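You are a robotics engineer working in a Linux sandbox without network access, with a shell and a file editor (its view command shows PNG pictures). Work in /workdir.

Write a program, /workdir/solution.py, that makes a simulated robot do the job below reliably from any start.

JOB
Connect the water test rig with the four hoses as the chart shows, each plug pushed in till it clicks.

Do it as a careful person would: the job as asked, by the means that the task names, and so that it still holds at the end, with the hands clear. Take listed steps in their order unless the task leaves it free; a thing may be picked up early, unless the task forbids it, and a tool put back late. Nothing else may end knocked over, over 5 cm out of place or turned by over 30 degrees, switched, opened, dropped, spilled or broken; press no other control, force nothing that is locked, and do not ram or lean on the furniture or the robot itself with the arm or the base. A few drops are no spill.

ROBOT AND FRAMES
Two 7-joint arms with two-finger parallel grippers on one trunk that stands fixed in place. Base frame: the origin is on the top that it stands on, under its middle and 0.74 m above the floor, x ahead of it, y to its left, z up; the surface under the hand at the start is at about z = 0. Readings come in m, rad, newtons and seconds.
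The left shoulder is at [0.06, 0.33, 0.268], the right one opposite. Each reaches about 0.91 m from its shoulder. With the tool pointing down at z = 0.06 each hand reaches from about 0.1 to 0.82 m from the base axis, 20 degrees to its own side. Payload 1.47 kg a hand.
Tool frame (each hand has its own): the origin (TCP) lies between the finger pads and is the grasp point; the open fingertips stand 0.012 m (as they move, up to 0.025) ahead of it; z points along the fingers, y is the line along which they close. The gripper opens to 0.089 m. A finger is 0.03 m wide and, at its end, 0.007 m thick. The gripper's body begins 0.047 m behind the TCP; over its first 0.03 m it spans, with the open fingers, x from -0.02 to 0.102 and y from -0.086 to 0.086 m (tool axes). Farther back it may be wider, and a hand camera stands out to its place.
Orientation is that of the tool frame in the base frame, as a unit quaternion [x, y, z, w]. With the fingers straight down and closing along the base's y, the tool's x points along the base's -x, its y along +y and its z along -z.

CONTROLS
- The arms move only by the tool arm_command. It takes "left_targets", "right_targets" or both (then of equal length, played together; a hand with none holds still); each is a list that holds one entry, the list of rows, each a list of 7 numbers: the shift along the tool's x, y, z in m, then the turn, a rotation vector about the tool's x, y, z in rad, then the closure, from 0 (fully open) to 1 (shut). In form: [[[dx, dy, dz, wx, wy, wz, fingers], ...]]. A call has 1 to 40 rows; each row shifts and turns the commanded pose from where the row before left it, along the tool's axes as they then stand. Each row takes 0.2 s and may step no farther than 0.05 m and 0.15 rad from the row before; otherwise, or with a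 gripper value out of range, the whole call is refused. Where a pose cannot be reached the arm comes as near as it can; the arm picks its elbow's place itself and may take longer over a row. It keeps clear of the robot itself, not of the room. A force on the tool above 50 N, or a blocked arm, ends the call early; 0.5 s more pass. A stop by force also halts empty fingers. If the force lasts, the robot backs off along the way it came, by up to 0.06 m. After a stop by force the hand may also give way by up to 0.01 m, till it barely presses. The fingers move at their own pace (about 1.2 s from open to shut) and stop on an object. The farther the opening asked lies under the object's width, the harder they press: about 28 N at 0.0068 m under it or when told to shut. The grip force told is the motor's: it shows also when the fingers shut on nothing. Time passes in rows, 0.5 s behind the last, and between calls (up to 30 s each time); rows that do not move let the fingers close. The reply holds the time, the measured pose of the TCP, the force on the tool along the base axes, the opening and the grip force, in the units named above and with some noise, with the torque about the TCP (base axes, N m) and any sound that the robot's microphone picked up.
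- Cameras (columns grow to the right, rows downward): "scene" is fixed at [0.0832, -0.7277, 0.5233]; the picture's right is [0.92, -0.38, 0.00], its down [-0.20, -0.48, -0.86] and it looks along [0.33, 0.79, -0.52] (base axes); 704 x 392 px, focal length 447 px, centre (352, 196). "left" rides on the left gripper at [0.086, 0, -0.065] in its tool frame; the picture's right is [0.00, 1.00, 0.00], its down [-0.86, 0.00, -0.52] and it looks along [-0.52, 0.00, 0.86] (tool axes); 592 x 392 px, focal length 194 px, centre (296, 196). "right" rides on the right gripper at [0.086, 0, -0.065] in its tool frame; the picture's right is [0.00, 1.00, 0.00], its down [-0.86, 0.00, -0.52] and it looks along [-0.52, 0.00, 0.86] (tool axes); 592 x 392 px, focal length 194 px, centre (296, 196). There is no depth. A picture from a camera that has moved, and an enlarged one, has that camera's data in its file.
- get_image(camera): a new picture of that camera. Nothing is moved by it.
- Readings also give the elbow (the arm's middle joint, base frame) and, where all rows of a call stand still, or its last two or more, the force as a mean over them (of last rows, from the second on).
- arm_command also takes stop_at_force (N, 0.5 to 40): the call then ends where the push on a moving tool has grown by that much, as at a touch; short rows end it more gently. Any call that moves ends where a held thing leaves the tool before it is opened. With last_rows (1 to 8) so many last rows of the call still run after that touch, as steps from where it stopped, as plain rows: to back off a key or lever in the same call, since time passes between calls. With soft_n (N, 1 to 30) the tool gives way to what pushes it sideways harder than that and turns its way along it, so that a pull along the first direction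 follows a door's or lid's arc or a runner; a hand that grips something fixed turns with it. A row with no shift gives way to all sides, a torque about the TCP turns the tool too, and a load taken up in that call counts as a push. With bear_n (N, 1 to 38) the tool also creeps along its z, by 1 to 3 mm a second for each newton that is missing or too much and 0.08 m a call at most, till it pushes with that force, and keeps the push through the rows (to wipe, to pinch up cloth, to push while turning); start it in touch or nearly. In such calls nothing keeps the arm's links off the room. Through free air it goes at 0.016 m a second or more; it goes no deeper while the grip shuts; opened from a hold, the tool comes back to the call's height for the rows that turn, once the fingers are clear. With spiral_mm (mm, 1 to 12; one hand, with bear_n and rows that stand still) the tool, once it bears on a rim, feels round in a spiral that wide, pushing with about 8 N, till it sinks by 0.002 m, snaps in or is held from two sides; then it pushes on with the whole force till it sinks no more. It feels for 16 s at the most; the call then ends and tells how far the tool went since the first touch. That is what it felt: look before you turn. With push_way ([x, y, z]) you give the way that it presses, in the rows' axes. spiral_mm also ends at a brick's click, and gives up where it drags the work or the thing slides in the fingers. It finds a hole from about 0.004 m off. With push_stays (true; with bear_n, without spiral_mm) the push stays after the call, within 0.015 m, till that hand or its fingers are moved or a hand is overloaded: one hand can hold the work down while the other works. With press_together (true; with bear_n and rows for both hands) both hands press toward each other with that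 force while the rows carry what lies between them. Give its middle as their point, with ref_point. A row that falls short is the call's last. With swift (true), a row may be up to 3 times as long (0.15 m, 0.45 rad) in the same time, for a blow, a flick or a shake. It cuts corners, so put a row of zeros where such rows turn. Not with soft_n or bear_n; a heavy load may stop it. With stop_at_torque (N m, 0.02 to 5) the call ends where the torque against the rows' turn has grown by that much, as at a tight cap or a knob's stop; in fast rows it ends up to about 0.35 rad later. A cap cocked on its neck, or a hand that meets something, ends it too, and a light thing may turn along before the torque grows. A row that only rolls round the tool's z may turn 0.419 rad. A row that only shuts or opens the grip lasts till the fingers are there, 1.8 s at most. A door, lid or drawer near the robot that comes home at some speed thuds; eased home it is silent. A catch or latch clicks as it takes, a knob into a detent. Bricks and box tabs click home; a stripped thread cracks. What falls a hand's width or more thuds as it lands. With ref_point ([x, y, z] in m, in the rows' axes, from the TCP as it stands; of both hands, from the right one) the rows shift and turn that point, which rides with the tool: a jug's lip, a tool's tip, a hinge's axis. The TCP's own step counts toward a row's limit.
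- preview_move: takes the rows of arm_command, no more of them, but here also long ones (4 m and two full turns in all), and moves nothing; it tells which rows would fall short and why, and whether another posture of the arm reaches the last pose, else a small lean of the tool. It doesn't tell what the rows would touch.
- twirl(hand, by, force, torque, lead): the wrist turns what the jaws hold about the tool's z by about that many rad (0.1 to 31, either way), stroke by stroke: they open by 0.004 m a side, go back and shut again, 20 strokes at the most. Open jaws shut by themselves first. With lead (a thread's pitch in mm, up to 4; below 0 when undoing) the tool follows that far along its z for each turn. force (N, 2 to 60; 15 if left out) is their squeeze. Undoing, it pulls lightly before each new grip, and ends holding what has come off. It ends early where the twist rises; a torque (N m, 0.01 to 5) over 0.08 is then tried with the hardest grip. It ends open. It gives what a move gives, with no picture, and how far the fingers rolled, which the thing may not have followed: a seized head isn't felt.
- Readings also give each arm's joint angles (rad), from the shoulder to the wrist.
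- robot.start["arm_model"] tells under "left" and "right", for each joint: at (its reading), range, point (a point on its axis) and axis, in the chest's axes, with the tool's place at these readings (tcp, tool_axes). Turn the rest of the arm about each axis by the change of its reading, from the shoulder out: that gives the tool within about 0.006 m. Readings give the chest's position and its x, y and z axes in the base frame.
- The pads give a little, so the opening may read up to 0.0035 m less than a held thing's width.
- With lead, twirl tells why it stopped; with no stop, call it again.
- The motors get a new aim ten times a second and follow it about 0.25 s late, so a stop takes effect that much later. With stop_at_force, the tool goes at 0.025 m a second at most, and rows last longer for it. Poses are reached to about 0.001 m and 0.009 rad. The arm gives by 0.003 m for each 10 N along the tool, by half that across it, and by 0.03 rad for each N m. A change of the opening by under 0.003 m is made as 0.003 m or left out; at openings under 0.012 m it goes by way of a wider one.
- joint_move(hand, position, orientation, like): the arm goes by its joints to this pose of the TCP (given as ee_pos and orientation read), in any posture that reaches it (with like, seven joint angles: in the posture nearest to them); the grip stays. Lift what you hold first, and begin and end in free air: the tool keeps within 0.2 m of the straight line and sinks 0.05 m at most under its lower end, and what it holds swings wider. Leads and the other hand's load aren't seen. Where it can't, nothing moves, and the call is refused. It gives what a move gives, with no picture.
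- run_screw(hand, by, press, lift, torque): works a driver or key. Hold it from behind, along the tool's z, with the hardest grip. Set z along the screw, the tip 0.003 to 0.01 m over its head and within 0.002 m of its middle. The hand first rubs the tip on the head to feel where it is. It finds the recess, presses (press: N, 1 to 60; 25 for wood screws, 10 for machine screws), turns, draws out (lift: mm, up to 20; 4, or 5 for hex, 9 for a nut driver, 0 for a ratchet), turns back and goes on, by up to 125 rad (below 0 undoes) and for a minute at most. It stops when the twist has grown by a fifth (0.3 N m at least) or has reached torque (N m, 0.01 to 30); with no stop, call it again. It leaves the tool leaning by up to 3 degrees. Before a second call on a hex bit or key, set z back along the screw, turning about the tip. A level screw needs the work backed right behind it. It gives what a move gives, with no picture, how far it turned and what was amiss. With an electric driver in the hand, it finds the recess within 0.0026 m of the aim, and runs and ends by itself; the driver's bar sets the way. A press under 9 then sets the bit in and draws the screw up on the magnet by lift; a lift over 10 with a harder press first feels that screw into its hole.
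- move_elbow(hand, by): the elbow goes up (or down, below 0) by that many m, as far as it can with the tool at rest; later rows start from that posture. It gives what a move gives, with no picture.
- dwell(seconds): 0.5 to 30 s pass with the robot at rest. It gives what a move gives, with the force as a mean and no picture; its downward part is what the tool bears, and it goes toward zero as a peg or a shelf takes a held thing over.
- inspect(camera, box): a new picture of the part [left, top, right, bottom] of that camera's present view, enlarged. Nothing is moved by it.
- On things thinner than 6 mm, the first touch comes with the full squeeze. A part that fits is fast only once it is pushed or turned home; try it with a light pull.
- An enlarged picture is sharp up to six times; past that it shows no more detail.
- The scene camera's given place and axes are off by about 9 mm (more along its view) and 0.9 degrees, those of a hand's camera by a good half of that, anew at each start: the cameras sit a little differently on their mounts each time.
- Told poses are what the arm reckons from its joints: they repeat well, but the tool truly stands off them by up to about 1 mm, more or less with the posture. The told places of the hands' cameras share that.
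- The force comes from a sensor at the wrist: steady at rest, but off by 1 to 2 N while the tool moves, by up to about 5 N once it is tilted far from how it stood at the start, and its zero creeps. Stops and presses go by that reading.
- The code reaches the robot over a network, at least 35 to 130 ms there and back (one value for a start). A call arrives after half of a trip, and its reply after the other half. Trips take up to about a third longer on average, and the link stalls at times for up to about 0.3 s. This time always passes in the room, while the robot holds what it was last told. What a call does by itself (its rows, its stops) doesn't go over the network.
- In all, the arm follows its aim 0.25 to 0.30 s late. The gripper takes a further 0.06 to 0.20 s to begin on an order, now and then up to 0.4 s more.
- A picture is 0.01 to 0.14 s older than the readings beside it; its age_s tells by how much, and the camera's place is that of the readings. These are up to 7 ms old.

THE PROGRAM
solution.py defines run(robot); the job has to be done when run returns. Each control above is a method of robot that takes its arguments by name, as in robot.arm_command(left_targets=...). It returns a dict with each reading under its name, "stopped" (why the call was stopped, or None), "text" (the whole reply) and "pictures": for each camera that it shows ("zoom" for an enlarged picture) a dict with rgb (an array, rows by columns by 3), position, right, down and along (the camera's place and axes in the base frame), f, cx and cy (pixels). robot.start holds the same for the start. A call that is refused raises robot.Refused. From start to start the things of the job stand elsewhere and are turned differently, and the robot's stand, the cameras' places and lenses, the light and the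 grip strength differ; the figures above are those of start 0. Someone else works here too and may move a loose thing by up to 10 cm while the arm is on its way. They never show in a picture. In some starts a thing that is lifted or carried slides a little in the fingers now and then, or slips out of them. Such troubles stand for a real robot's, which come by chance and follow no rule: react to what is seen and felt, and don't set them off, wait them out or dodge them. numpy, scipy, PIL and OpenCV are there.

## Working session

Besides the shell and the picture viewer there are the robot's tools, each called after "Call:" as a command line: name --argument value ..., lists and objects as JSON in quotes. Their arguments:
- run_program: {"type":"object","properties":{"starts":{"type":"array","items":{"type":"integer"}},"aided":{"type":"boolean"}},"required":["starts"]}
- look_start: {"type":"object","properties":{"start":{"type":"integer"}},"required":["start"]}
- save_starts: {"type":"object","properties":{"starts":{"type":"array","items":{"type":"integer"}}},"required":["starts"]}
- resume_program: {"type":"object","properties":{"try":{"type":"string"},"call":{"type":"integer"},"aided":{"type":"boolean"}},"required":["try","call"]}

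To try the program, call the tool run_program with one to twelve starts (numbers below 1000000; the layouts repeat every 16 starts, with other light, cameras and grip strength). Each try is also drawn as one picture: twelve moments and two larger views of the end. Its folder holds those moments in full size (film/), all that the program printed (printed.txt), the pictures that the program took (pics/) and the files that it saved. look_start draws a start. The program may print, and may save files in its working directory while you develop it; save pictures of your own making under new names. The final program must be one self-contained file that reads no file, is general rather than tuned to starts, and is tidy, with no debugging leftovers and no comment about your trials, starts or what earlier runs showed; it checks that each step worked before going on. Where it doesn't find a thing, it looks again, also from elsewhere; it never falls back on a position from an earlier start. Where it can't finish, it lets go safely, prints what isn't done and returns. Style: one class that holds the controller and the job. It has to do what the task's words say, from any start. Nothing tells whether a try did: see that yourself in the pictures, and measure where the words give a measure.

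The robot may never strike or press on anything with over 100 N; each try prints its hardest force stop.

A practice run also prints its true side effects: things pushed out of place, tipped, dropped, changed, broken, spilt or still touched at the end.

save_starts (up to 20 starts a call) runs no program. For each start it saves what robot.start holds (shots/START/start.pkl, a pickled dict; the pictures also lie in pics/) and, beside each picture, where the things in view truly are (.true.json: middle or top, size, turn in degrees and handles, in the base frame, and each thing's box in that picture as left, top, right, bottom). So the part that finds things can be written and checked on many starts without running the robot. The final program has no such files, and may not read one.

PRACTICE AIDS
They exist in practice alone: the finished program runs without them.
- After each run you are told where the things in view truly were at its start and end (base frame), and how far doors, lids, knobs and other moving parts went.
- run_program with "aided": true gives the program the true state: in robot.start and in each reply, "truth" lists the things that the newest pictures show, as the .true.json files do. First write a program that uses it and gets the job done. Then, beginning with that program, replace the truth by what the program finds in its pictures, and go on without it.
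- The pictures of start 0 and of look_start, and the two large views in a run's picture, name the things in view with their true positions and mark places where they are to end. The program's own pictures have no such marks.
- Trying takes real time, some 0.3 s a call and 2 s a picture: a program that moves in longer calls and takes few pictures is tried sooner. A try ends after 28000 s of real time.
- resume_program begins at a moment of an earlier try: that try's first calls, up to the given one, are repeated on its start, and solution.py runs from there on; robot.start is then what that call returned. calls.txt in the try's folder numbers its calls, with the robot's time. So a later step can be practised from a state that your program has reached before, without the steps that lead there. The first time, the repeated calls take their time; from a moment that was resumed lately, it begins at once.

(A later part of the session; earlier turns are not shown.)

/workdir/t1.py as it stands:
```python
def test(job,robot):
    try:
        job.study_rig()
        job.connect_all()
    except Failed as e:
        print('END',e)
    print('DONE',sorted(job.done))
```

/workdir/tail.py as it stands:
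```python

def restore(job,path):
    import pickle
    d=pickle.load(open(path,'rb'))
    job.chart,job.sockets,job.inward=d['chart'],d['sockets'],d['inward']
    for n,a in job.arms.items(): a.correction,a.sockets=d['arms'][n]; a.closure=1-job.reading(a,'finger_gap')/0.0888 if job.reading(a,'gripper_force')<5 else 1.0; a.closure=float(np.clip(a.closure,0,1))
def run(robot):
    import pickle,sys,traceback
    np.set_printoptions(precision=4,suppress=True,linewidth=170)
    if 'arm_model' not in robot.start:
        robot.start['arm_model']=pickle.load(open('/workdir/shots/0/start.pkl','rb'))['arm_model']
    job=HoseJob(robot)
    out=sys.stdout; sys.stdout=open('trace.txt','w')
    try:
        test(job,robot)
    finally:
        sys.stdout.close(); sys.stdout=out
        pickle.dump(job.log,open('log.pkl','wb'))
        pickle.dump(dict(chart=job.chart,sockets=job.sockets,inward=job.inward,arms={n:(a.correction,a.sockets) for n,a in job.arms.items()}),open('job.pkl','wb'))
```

View /workdir/v/a.png

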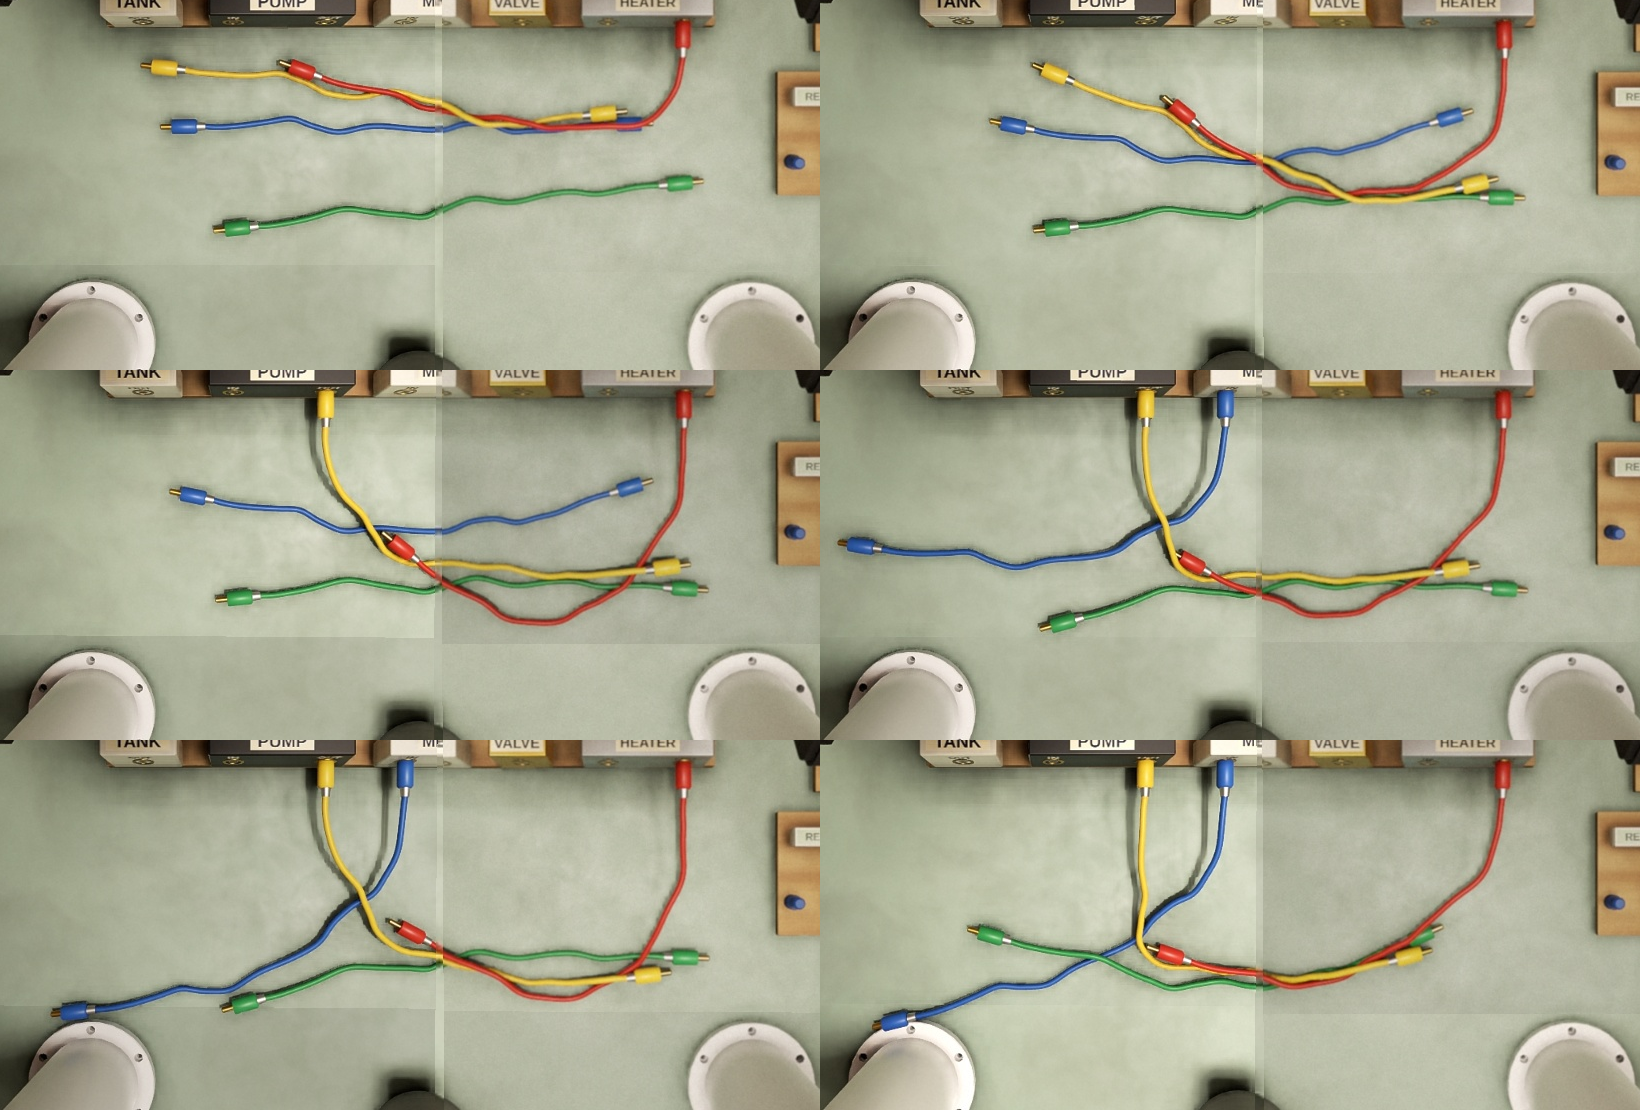

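```bash
cd /workdir && ls && wc -l core.py t1.py tail.py && sed -n 1,420p core.py
```

```text
base.py
c2.py
core.py
dev.py
ex.py
f2.py
f3.py
k2.py
kin.py
pics
runs
sheet.py
shots
solution.py
start0
t1.py
tail.py
top00.jpg
tr.sh
v
  819 core.py
    7 t1.py
   19 tail.py
  845 total
"""Connects the water test rig with four hoses as its chart shows."""
from collections import Counter, namedtuple
from itertools import combinations

import cv2
import numpy as np
from scipy import ndimage
from scipy.optimize import least_squares
from scipy.spatial.transform import Rotation

SIDE = {"left": 1.0, "right": -1.0}
OTHER = {"left": "right", "right": "left"}
HUES = {"red": (2.0, 16.0), "yellow": (46.0, 16.0), "green": (135.0, 35.0), "blue": (215.0, 28.0)}
LUM = 0.6
X, Y, Z = np.eye(3)

SOCKETS = 8
SOCKET_HEIGHT = 0.038
RING_RADIUS = 0.0105
PLUG_RADIUS = 0.0075
HOSE_RADIUS = 0.003
TIP = 0.0226  # from a plug's middle to the tip of its pin
SEAT = 0.0105  # from a seated plug's middle to the socket's mouth
BLOCK_HEIGHT = 0.06
FINGER_END = 0.0252  # from the TCP to the end of the nearly shut fingers
GRIP_DEPTH = 0.0185  # from the TCP down to a held plug's axis
GRIP_BACK = 0.009  # from the TCP forward to a held plug's middle
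GAP = 0.021
SCOOP_ROLL = 0.3
HOVER = 0.09
# Distance from the rig, way to the arm's own side, height, yaw, pitch and roll.
CALIBRATION_POSES = ((0.09, 0.00, 0.15, 0.0, 0.45, 0.0), (0.07, -0.03, 0.10, -0.5, 0.15, 0.0),
                     (0.06, 0.03, 0.12, 0.1, 0.1, 0.45), (0.07, 0.11, 0.10, 0.7, 0.15, 0.0),
                     (0.03, 0.13, 0.11, 0.05, 0.0, -0.1))

Plug = namedtuple("Plug", "colour centre axis")
Plan = namedtuple("Plan", "plug socket slide arm wrist")


def tool_axes(yaw=0.0, pitch=0.0, roll=0.0):
    """Tool orientation: fingers down, camera looking toward yaw; pitch leans the fingers that way."""
    return Rotation.from_euler("ZXY", [yaw, roll, -pitch]).as_matrix() @ np.diag([-1.0, 1.0, -1.0])


def unit(v):
    return v / np.linalg.norm(v, axis=-1, keepdims=True)


def wrap(angle):
    return (angle + np.pi) % (2 * np.pi) - np.pi


def yaw_of(direction):
    return np.arctan2(direction[1], direction[0])


def turn_between(a, b):
    return Rotation.from_matrix(a.T @ b).as_rotvec()


class View:
    """A picture with its camera's place, corrected by a calibration (shift and turn in camera axes)."""

    def __init__(self, picture, correction):
        self.rgb = picture["rgb"]
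        self.f = picture["f"]
        self.centre = np.array([picture["cx"], picture["cy"]]) - 0.5
        self.told_position = np.array(picture["position"], float)
        self.told_axes = np.array([picture["right"], picture["down"], picture["along"]], float).T
        self.correct(correction)

    def correct(self, correction):
        self.position = self.told_position + self.told_axes @ correction[:3]
        self.axes = self.told_axes @ Rotation.from_rotvec(correction[3:]).as_matrix()

    def project(self, points):
        local = (np.asarray(points) - self.position) @ self.axes
        return self.centre + self.f * local[..., :2] / np.maximum(local[..., 2:], 1e-4)

    def ray(self, pixels):
        flat = (np.asarray(pixels, float) - self.centre) / self.f
        return unit(flat @ self.axes[:, :2].T + self.axes[:, 2])

    def inside(self, pixels):
        return np.all((pixels >= 0) & (pixels <= np.array(self.rgb.shape[1::-1]) - 1), axis=-1)

    def sample(self, points):
        """Colours at a grid of points, and which of them are in the picture."""
        pixels = self.project(points).astype(np.float32)
        return cv2.remap(self.rgb, pixels[..., 0], pixels[..., 1], cv2.INTER_LINEAR), self.inside(pixels)


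def grid(origin, row_step, column_step, rows, columns):
    return origin + np.arange(rows)[:, None, None] * row_step + np.arange(columns)[None, :, None] * column_step


def mosaic(views, points):
    image = np.zeros(points.shape, np.uint8)
    seen = np.zeros(points.shape[:2], bool)
    for view in views:
        colours, inside = view.sample(points)
        image[inside] = colours[inside]
        seen |= inside
    return image, seen


def colour_masks(rgb):
    hue, saturation, value = cv2.split(cv2.cvtColor(rgb.astype(np.float32) / 255, cv2.COLOR_RGB2HSV))
    strong = (saturation > 0.34) & (value > 0.07)
    return {name: strong & (np.abs((hue - middle + 180) % 360 - 180) < width) for name, (middle, width) in HUES.items()}


def roundness(rgb, seen, radius):
    """For each pixel, the share of the contrast in a disc round it that lies in concentric rings."""
    log = np.log(rgb.astype(np.float32) + 12)
    image = np.dstack([log.mean(2), 2 * (log[..., 0] - log[..., 2])])
    span = np.arange(-int(radius), int(radius) + 1)
    ring = np.floor(np.hypot(*np.meshgrid(span, span)) / radius * 14)
    disc = (ring < 14).astype(np.float32)
    mean = cv2.filter2D(image, -1, disc / disc.sum())
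    total = (cv2.filter2D(image * image, -1, disc / disc.sum()) - mean * mean).sum(2)
    between = np.zeros_like(total)
    for index in np.unique(ring[ring < 14]):
        kernel = (ring == index).astype(np.float32)
        between += kernel.sum() / disc.sum() * ((cv2.filter2D(image, -1, kernel / kernel.sum()) - mean) ** 2).sum(2)
    whole = cv2.erode(seen.astype(np.uint8), disc.astype(np.uint8), borderValue=0)
    return between / (total + 0.004) * whole


def socket_row(views):
    """Rough places of the sockets in pictures from one standpoint: round marks that stand in one line."""
    eye, step, marks = views[0].position, 0.0007, []
    for ahead in np.arange(0.28, 0.52, 0.02):
        points = grid(np.array([ahead, eye[1] + 0.42, SOCKET_HEIGHT + 0.032]), -step * Z, -step * Y, 92, 1200)
        score = roundness(*mosaic(views, points), 1.1 * RING_RADIUS / step)
        for row, column in np.argwhere((score == ndimage.maximum_filter(score, 31)) & (score > 0.6)):
            way = points[row, column] - eye
            marks.append((score[row, column], eye + way * (SOCKET_HEIGHT - eye[2]) / way[2]))
    places = []
    for _, place in sorted(marks, key=lambda mark: -mark[0]):
        if all(np.linalg.norm(place - known) > 0.02 for known in places):
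            places.append(place)
    best = []
    for a, b in combinations(places, 2):
        across = np.cross(unit(b - a), Z)
        line = [place for place in places if abs((place - a) @ across) < 0.004]
        if abs(across[0]) > 0.9 and len(line) > len(best):
            best = line
    return best if len(best) >= 4 else []


def socket_pixel(view, place, inward, reach, radius=1.1 * RING_RADIUS):
    """The pixel of the middle of the socket that lies within reach of a place, or None."""
    step, along = 0.00025, np.cross(inward, Z)
    half = int((reach + radius) / step)
    points = grid(place + half * step * (Z - along), -step * Z, step * along, 2 * half + 1, 2 * half + 1)
    score = roundness(*view.sample(points), radius / step)
    row, column = np.unravel_index(np.argmax(score), score.shape)
    near = score[row - 1:row + 2, column - 1:column + 2]
    if score[row, column] < 0.6 or near.min() <= 0:
        return None
    down, right = (0.5 * (s[0] - s[2]) / (s[0] - 2 * s[1] + s[2]) for s in (near[:, 1], near[1]))
    return view.project(points[row, column] + step * (right * along - down * Z))


def fit_camera(sights, correction, sockets):
    """Fits a camera's correction and a straight row of sockets to sightings. Also gives the typical miss."""
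    def row(values):
        along = values[10:] - sockets[:, 1].mean()
        return np.c_[values[6] + values[7] * along, values[10:], values[8] + values[9] * along]

    def misses(values):
        places, result = row(values), []
        for view, index, pixel in sights:
            view.correct(values[:6])
            result.append((view.project(places[index]) - pixel) * np.linalg.norm(places[index] - view.position) / view.f)
        return np.r_[np.ravel(result) / 0.0002, values[:3] / 0.004, values[3:6] / 0.008,
                     (places - sockets)[:, :2].ravel() / 0.03, (places[:, 2] - SOCKET_HEIGHT) / 0.002]

    first = np.r_[correction, sockets[:, 0].mean(), 0.0, SOCKET_HEIGHT, 0.0, sockets[:, 1]]
    fit = least_squares(misses, first, loss="soft_l1", f_scale=2.0, x_scale=0.001)
    return fit.x[:6], row(fit.x), 0.0002 * np.median(np.abs(fit.fun[:max(2 * len(sights), 1)]))


def chart_order(view):
    """The colours of the chart's eight terminals from left to right, or None."""
    step = 0.001
    rgb, seen = view.sample(grid(np.array([0.58, view.position[1] + 0.5, 0.3]), -step * Z, -step * Y, 280, 1000))
    masks = colour_masks(rgb)
    labels = sum((index + 1) * mask.astype(int) for index, mask in enumerate(masks.values())) * seen
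    columns, votes = np.arange(labels.shape[1]), Counter()
    for slope in np.linspace(-0.12, 0.12, 9):
        for row in range(labels.shape[0]):
            line = labels[np.clip(row + slope * (columns - 500), 0, labels.shape[0] - 1).astype(int), columns]
            runs = np.split(line, np.flatnonzero(np.diff(line)) + 1)
            order = tuple(run[0] for run in runs if run[0] and 3 <= len(run) <= 22)
            for first in range(len(order) - SOCKETS + 1):
                if sorted(order[first:first + SOCKETS]) == [1, 1, 2, 2, 3, 3, 4, 4]:
                    votes[order[first:first + SOCKETS]] += 1
    if not votes or votes.most_common(1)[0][1] < 40:
        return None
    print('votes', [v for k, v in votes.most_common(3)])  #D
    return [list(masks)[index - 1] for index in votes.most_common(1)[0][0]]


def plug_outline():
    """A plug's edges as seen from behind and above: way along it, toward the eye and across, for each edge.

    The first three (the barrel's front and rear and the hose's end) have the plug's colour on the same hand.
    """
    def arc(along, radius, span):
        angles = np.linspace(-span, span, 9)
        return np.c_[np.full(9, along), radius * np.cos(angles), radius * np.sin(angles)]

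    def sides(first, last, thin, thick):
        return [np.c_[np.linspace(first, last, 9), np.zeros(9), side * np.linspace(thin, thick, 9)] for side in (1, -1)]

    return np.array([arc(11.0, 6.7, 1.2), arc(-14.3, 4.8, -1.4), arc(-22.1, 3, 1.4), arc(22.2, 2.9, 1.1), arc(-22.1, 4, 1.4),
                     *sides(-11, 8, 7.45, 7.45), *sides(17.5, 21.5, 2.95, 2.95), *sides(-21, -16, 4.1, 4.6)]) / 1000


def fit_plug(view, plug, shifts, turns):
    """Lays a plug's outline on a picture's edges. Shifts and turns are the likely errors of its centre and axis."""
    smooth = cv2.GaussianBlur(view.rgb.astype(np.float32), None, 1.0)
    hue, saturation, _ = cv2.split(cv2.cvtColor(smooth, cv2.COLOR_RGB2HSV))
    middle, width = HUES[plug.colour]
    own = np.exp(-(((hue - middle + 180) % 360 - 180) / (1.5 * width)) ** 2) * saturation
    log = np.log(smooth + 8)
    layers = np.dstack([log - 0.6 * log.mean(2, keepdims=True), own])
    outline, spread = plug_outline(), len(shifts)
    scale = view.f / np.linalg.norm(plug.centre - view.position)

    def placed(errors):
        return plug.centre + errors[..., :spread] @ shifts, unit(plug.axis + errors[..., spread:] @ turns)

    def contrast(errors, image, reach):
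        centres, axes = placed(errors)
        across = unit(np.cross(axes, view.position - centres))
        frames = np.stack([axes, np.cross(across, axes), across], 1)
        pixels = view.project(centres[:, None, None] + outline @ frames[:, None])
        normals = unit(np.gradient(pixels, axis=2))[..., ::-1] * [reach, -reach]
        inner, outer = (cv2.remap(image, (pixels + sign * normals).reshape(len(errors), -1, 2).astype(np.float32), None,
                                  cv2.INTER_LINEAR, borderMode=cv2.BORDER_REPLICATE) for sign in (-1, 1))
        steps = (inner - outer).reshape(*pixels.shape[:3], 4).mean(2)
        edges = np.sqrt(np.linalg.norm(steps[..., :3], axis=-1)).mean(1)
        return edges + LUM * steps[:, :3, 3].mean(1) - 0.002 * (errors ** 2).sum(1)

    random = np.random.default_rng(0)
    errors = 1.3 * random.standard_normal((6000, spread + len(turns)))
    for reach in np.repeat([0.0009, 0.0006, 0.0004, 0.0003], 4) * scale:
        scores = contrast(errors, cv2.GaussianBlur(layers, None, 0.6 * reach), reach)
        best = errors[np.argsort(-scores)[:40]]
        pairs = best[random.integers(0, 40, (3, 600))]
        errors = np.vstack([best, pairs[0] + 0.5 * (pairs[1] - pairs[2]) + random.normal(0, 0.02, pairs[0].shape)])
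    fit_plug.score = scores.max()  #D
    return Plug(plug.colour, *placed(best[:5].mean(0)))


def fill_holes(mask, largest):
    labels, _ = ndimage.label(~mask)
    return mask | (np.bincount(labels.ravel()) < largest)[labels]


def patch(along, across, step=0.0015):
    """Points that fill a rectangle and its mirror image, given in mm along a plug and across it."""
    along, across = (np.linspace(low, high, int((high - low) / 1000 / step) + 2) / 1000 for low, high in (along, across))
    return np.array([(a, side * b, 0.0) for a in along for b in across for side in (-1, 1)])


def hand_points(gap):
    """Points on the underside of the hand in the tool's frame, the fingers' ends first."""
    levels = ((0, 0, 7, 15, 15), (6, 7, 14, 15, 15), (42, 14, 21, 18, 18), (50, 21, 30, 20, 20), (58, 30, 40, 20, 20))
    parts = [patch((-front, back), (500 * gap + inner, 500 * gap + outer)) + (FINGER_END - height / 1000) * Z
             for height, inner, outer, front, back in levels]
    return parts + [patch((-20, 102), (0, 60), 0.008) - 0.047 * Z]


def grasp_poses(plug, slide):
    """Where the hand comes down round a plug, and where it shuts. With a slide it leans, and scoops the plug aside."""
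    yaw = yaw_of(plug.axis)
    upright = tool_axes(yaw)
    place = plug.centre - GRIP_BACK * plug.axis
    place[2] = max(place[2] - 0.003, PLUG_RADIUS)
    last = place + slide * upright[:, 1] + GRIP_DEPTH * Z, upright
    if not slide:
        return [last]
    leaning = tool_axes(yaw, 0.0, -np.sign(slide) * SCOOP_ROLL)
    lowest = (hand_points(GAP)[0] @ leaning.T)[:, 2].min()
    first = place - leaning[:, 2] * (0.0008 - lowest - PLUG_RADIUS) / np.cos(SCOOP_ROLL)
    return [(first, leaning), (first + slide * upright[:, 1], leaning), (last[0] + 0.0005 * Z, upright), last]


def above(pose, height=HOVER):
    """The pose drawn back along the fingers to a height."""
    position, axes = pose
    return position + axes[:, 2] * (height - position[2]) / axes[2, 2], axes


class TopView:
    """The table from above, 1 mm to the pixel, with the hoses' colours marked."""

    STEP = 0.001

    def __init__(self, views, corner, rows, columns):
        self.corner = np.array([*corner, PLUG_RADIUS])
        self.points = grid(self.corner, self.STEP * X, self.STEP * Y, rows, columns)
        self.rgb = np.zeros(self.points.shape, np.uint8)
        nearest = np.full((rows, columns), np.inf)
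        for group in views:
            rgb, seen = mosaic(group, self.points)
            distance = np.where(seen, np.linalg.norm(self.points - group[0].position, axis=-1), np.inf)
            self.rgb[distance < nearest] = rgb[distance < nearest]
            nearest = np.minimum(nearest, distance)
        self.masks = {colour: fill_holes(mask, 90) for colour, mask in colour_masks(self.rgb).items()}
        hue, saturation, _ = cv2.split(cv2.cvtColor(self.rgb.astype(np.float32), cv2.COLOR_RGB2HSV))
        self.brass = ndimage.binary_closing((np.abs(hue - 40) < 22) & (saturation > 0.3), np.ones((3, 3)))
        self.boards = ndimage.maximum_filter(ndimage.minimum_filter(fill_holes(self.brass, 2500), 35), 39)

    def at(self, image, points):
        cells = np.clip(np.round((points - self.corner)[..., :2] / self.STEP), 0, np.array(image.shape) - 1).astype(int)
        return image[cells[..., 0], cells[..., 1]]

    def likeness(self, colour, centres, yaws):
        """How much it looks like a plug at these places: barrel, free flanks, steel ferrule, hose and brass pin."""
        own, turns = self.masks[colour], Rotation.from_euler("z", np.reshape(yaws, (-1, 1))).as_matrix()
        parts = ((own, True, (-11, 8), (0, 5.5), 4), (own, False, (-10, 8), (10.5, 12), 1),
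                 (own, False, (-24, -19), (5.5, 7), 1), (own | self.brass, False, (16, 21), (5.5, 7), 1),
                 (own, False, (-20, -18), (0, 2), 1), (own, True, (-33, -26), (0, 1.5), 1),
                 (self.brass, True, (15, 21), (0, 1.5), 1), (own, False, (28, 36), (0, 1.5), 0.5))
        total = 0.0
        for mask, wanted, along, across, weight in parts:
            points = np.reshape(centres, (-1, 1, 1, 3)) + patch(along, across, 0.003) @ turns.transpose(0, 2, 1)
            total = total + weight * (self.at(mask, points) == wanted).mean(-1)
        return total / sum(part[-1] for part in parts)

    def plugs(self, colour):
        """The plugs of a colour, the surest first."""
        solid = cv2.morphologyEx(self.masks[colour].astype(np.uint8), cv2.MORPH_CLOSE, np.ones((3, 3)))
        depth = cv2.GaussianBlur(cv2.distanceTransform(solid, cv2.DIST_L2, 5), None, 1.0)
        yaws, found = np.arange(-np.pi, np.pi, 0.06), []
        for cell in np.argwhere((depth == ndimage.maximum_filter(depth, 15)) & (depth > 4.5) & (depth < 12)):
            centres = grid(self.points[tuple(cell)] - 0.009 * (X + Y), 0.0015 * X, 0.0015 * Y, 13, 13).reshape(-1, 3)
            centres = centres[self.at(depth, centres) > 3]
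            scores = self.likeness(colour, centres, yaws)
            places, turns = np.nonzero(scores > scores.max() - 0.01)
            axis = unit(np.array([np.cos(yaws[turns]).mean(), np.sin(yaws[turns]).mean(), 0.0]))
            found.append((scores.max(), Plug(colour, centres[places].mean(0), axis)))
        plugs = []
        for score, plug in sorted(found, key=lambda entry: -entry[0]):
            if all(np.linalg.norm(plug.centre - other.centre) > 0.013 for other in plugs) and 0.95 > score > 0.8:  #D
                print('   plug', colour, '%.2f' % score, np.round(plug.centre[:2] * 1000), round(np.degrees(yaw_of(plug.axis))))  #D
            if score > 0.87 and all(np.linalg.norm(plug.centre - other.centre) > 0.013 for other in plugs):
                plugs.append(plug)
        return plugs


class Arm:
    """One arm's kinematics, and what the program knows of its hand."""

    def __init__(self, name, start):
        model, chest = start["arm_model"][name], np.array(start["chest position"])
        self.name, self.side = name, SIDE[name]
        self.zero, self.limits = np.array(model["at"]), np.array(model["range"])
        self.points, self.directions = np.array(model["point"]) + chest, unit(np.array(model["axis"]))
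        self.tcp, self.tool = np.array(model["tcp"]) + chest, np.array(model["tool_axes"]).T
        self.shoulder = self.points[0]
        self.station = np.array([0.19, self.side * 0.11, 0.12]), tool_axes(self.side * 0.6)
        self.aim = None
        self.closure = 0.0
        self.correction = np.zeros(6)
        self.sockets = None

    def forward(self, joints):
        axes, shift, points, directions = np.eye(3), np.zeros(3), [], []
        turns = Rotation.from_rotvec(self.directions * (joints - self.zero)[:, None]).as_matrix()
        for point, direction, turn in zip(self.points, self.directions, turns):
            points.append(axes @ point + shift)
            directions.append(axes @ direction)
            shift, axes = shift + axes @ (point - turn @ point), axes @ turn
        return axes @ self.tcp + shift, axes @ self.tool, np.array(points), np.array(directions)

    def miss(self, joints, position, axes):
        """What is left of the way to a pose, how the joints move the tool, and the elbow's place."""
        tcp, tool, points, directions = self.forward(joints)
        jacobian = np.vstack([np.cross(directions, tcp - points).T, directions.T])
        return np.r_[position - tcp, tool @ turn_between(tool, axes)], jacobian, points[3]

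    def posture(self, position, axes, wrist):
        """Joint angles for a pose with the elbow up and the forearm's roll (wrist) given, or None."""
        bearing = np.arctan2(*(position - self.shoulder)[1::-1])
        lead = self.side * (yaw_of(-axes[:, 0]) - bearing)
        if abs(wrist) < np.pi / 2:
            joints = np.array([-self.side * bearing, 0.0, 0.0, 2.4, 0.0, 0.8, lead - np.pi])
        else:
            joints = np.array([-self.side * bearing - 1.6, -0.8, 1.3, 2.7, wrist, -1.0, lead - 1.1])
        for _ in range(40):
            error, jacobian, _ = self.miss(joints, position, axes)
            error, jacobian = np.r_[error, wrist - joints[4]], np.vstack([jacobian, np.eye(7)[4]])
            if np.abs(error).max() < 5e-4:
                return np.r_[joints[:6], wrap(joints[6])]
            step = np.linalg.solve(jacobian.T @ jacobian + 1e-5 * np.eye(7), jacobian.T @ error)
            joints = joints + step * min(1.0, 0.4 / np.abs(step).max())
        return None

    def manages(self, joints, poses):
        """Whether straight moves through the poses keep the joints in range and the elbow up and tucked in."""
        for (start, axes), (goal, goal_axes) in zip(poses, poses[1:]):
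            rotation = turn_between(axes, goal_axes)
            count = int(max(np.linalg.norm(goal - start) / 0.015, np.linalg.norm(rotation) / 0.15)) + 1
            for share in np.arange(1, count + 1) / count:
                error, jacobian, elbow = self.miss(joints, start + share * (goal - start),
                                                   axes @ Rotation.from_rotvec(share * rotation).as_matrix())
                joints = joints + jacobian.T @ np.linalg.solve(jacobian @ jacobian.T + 1e-6 * np.eye(6), error)
                room = np.minimum(joints - self.limits[:, 0], self.limits[:, 1] - joints)
                if room.min() < 0.03 or joints[3] < 0.8 or self.side * elbow[1] > 0.47 or elbow[2] < 0.33:
                    return False
        return True


class Failed(Exception):
```

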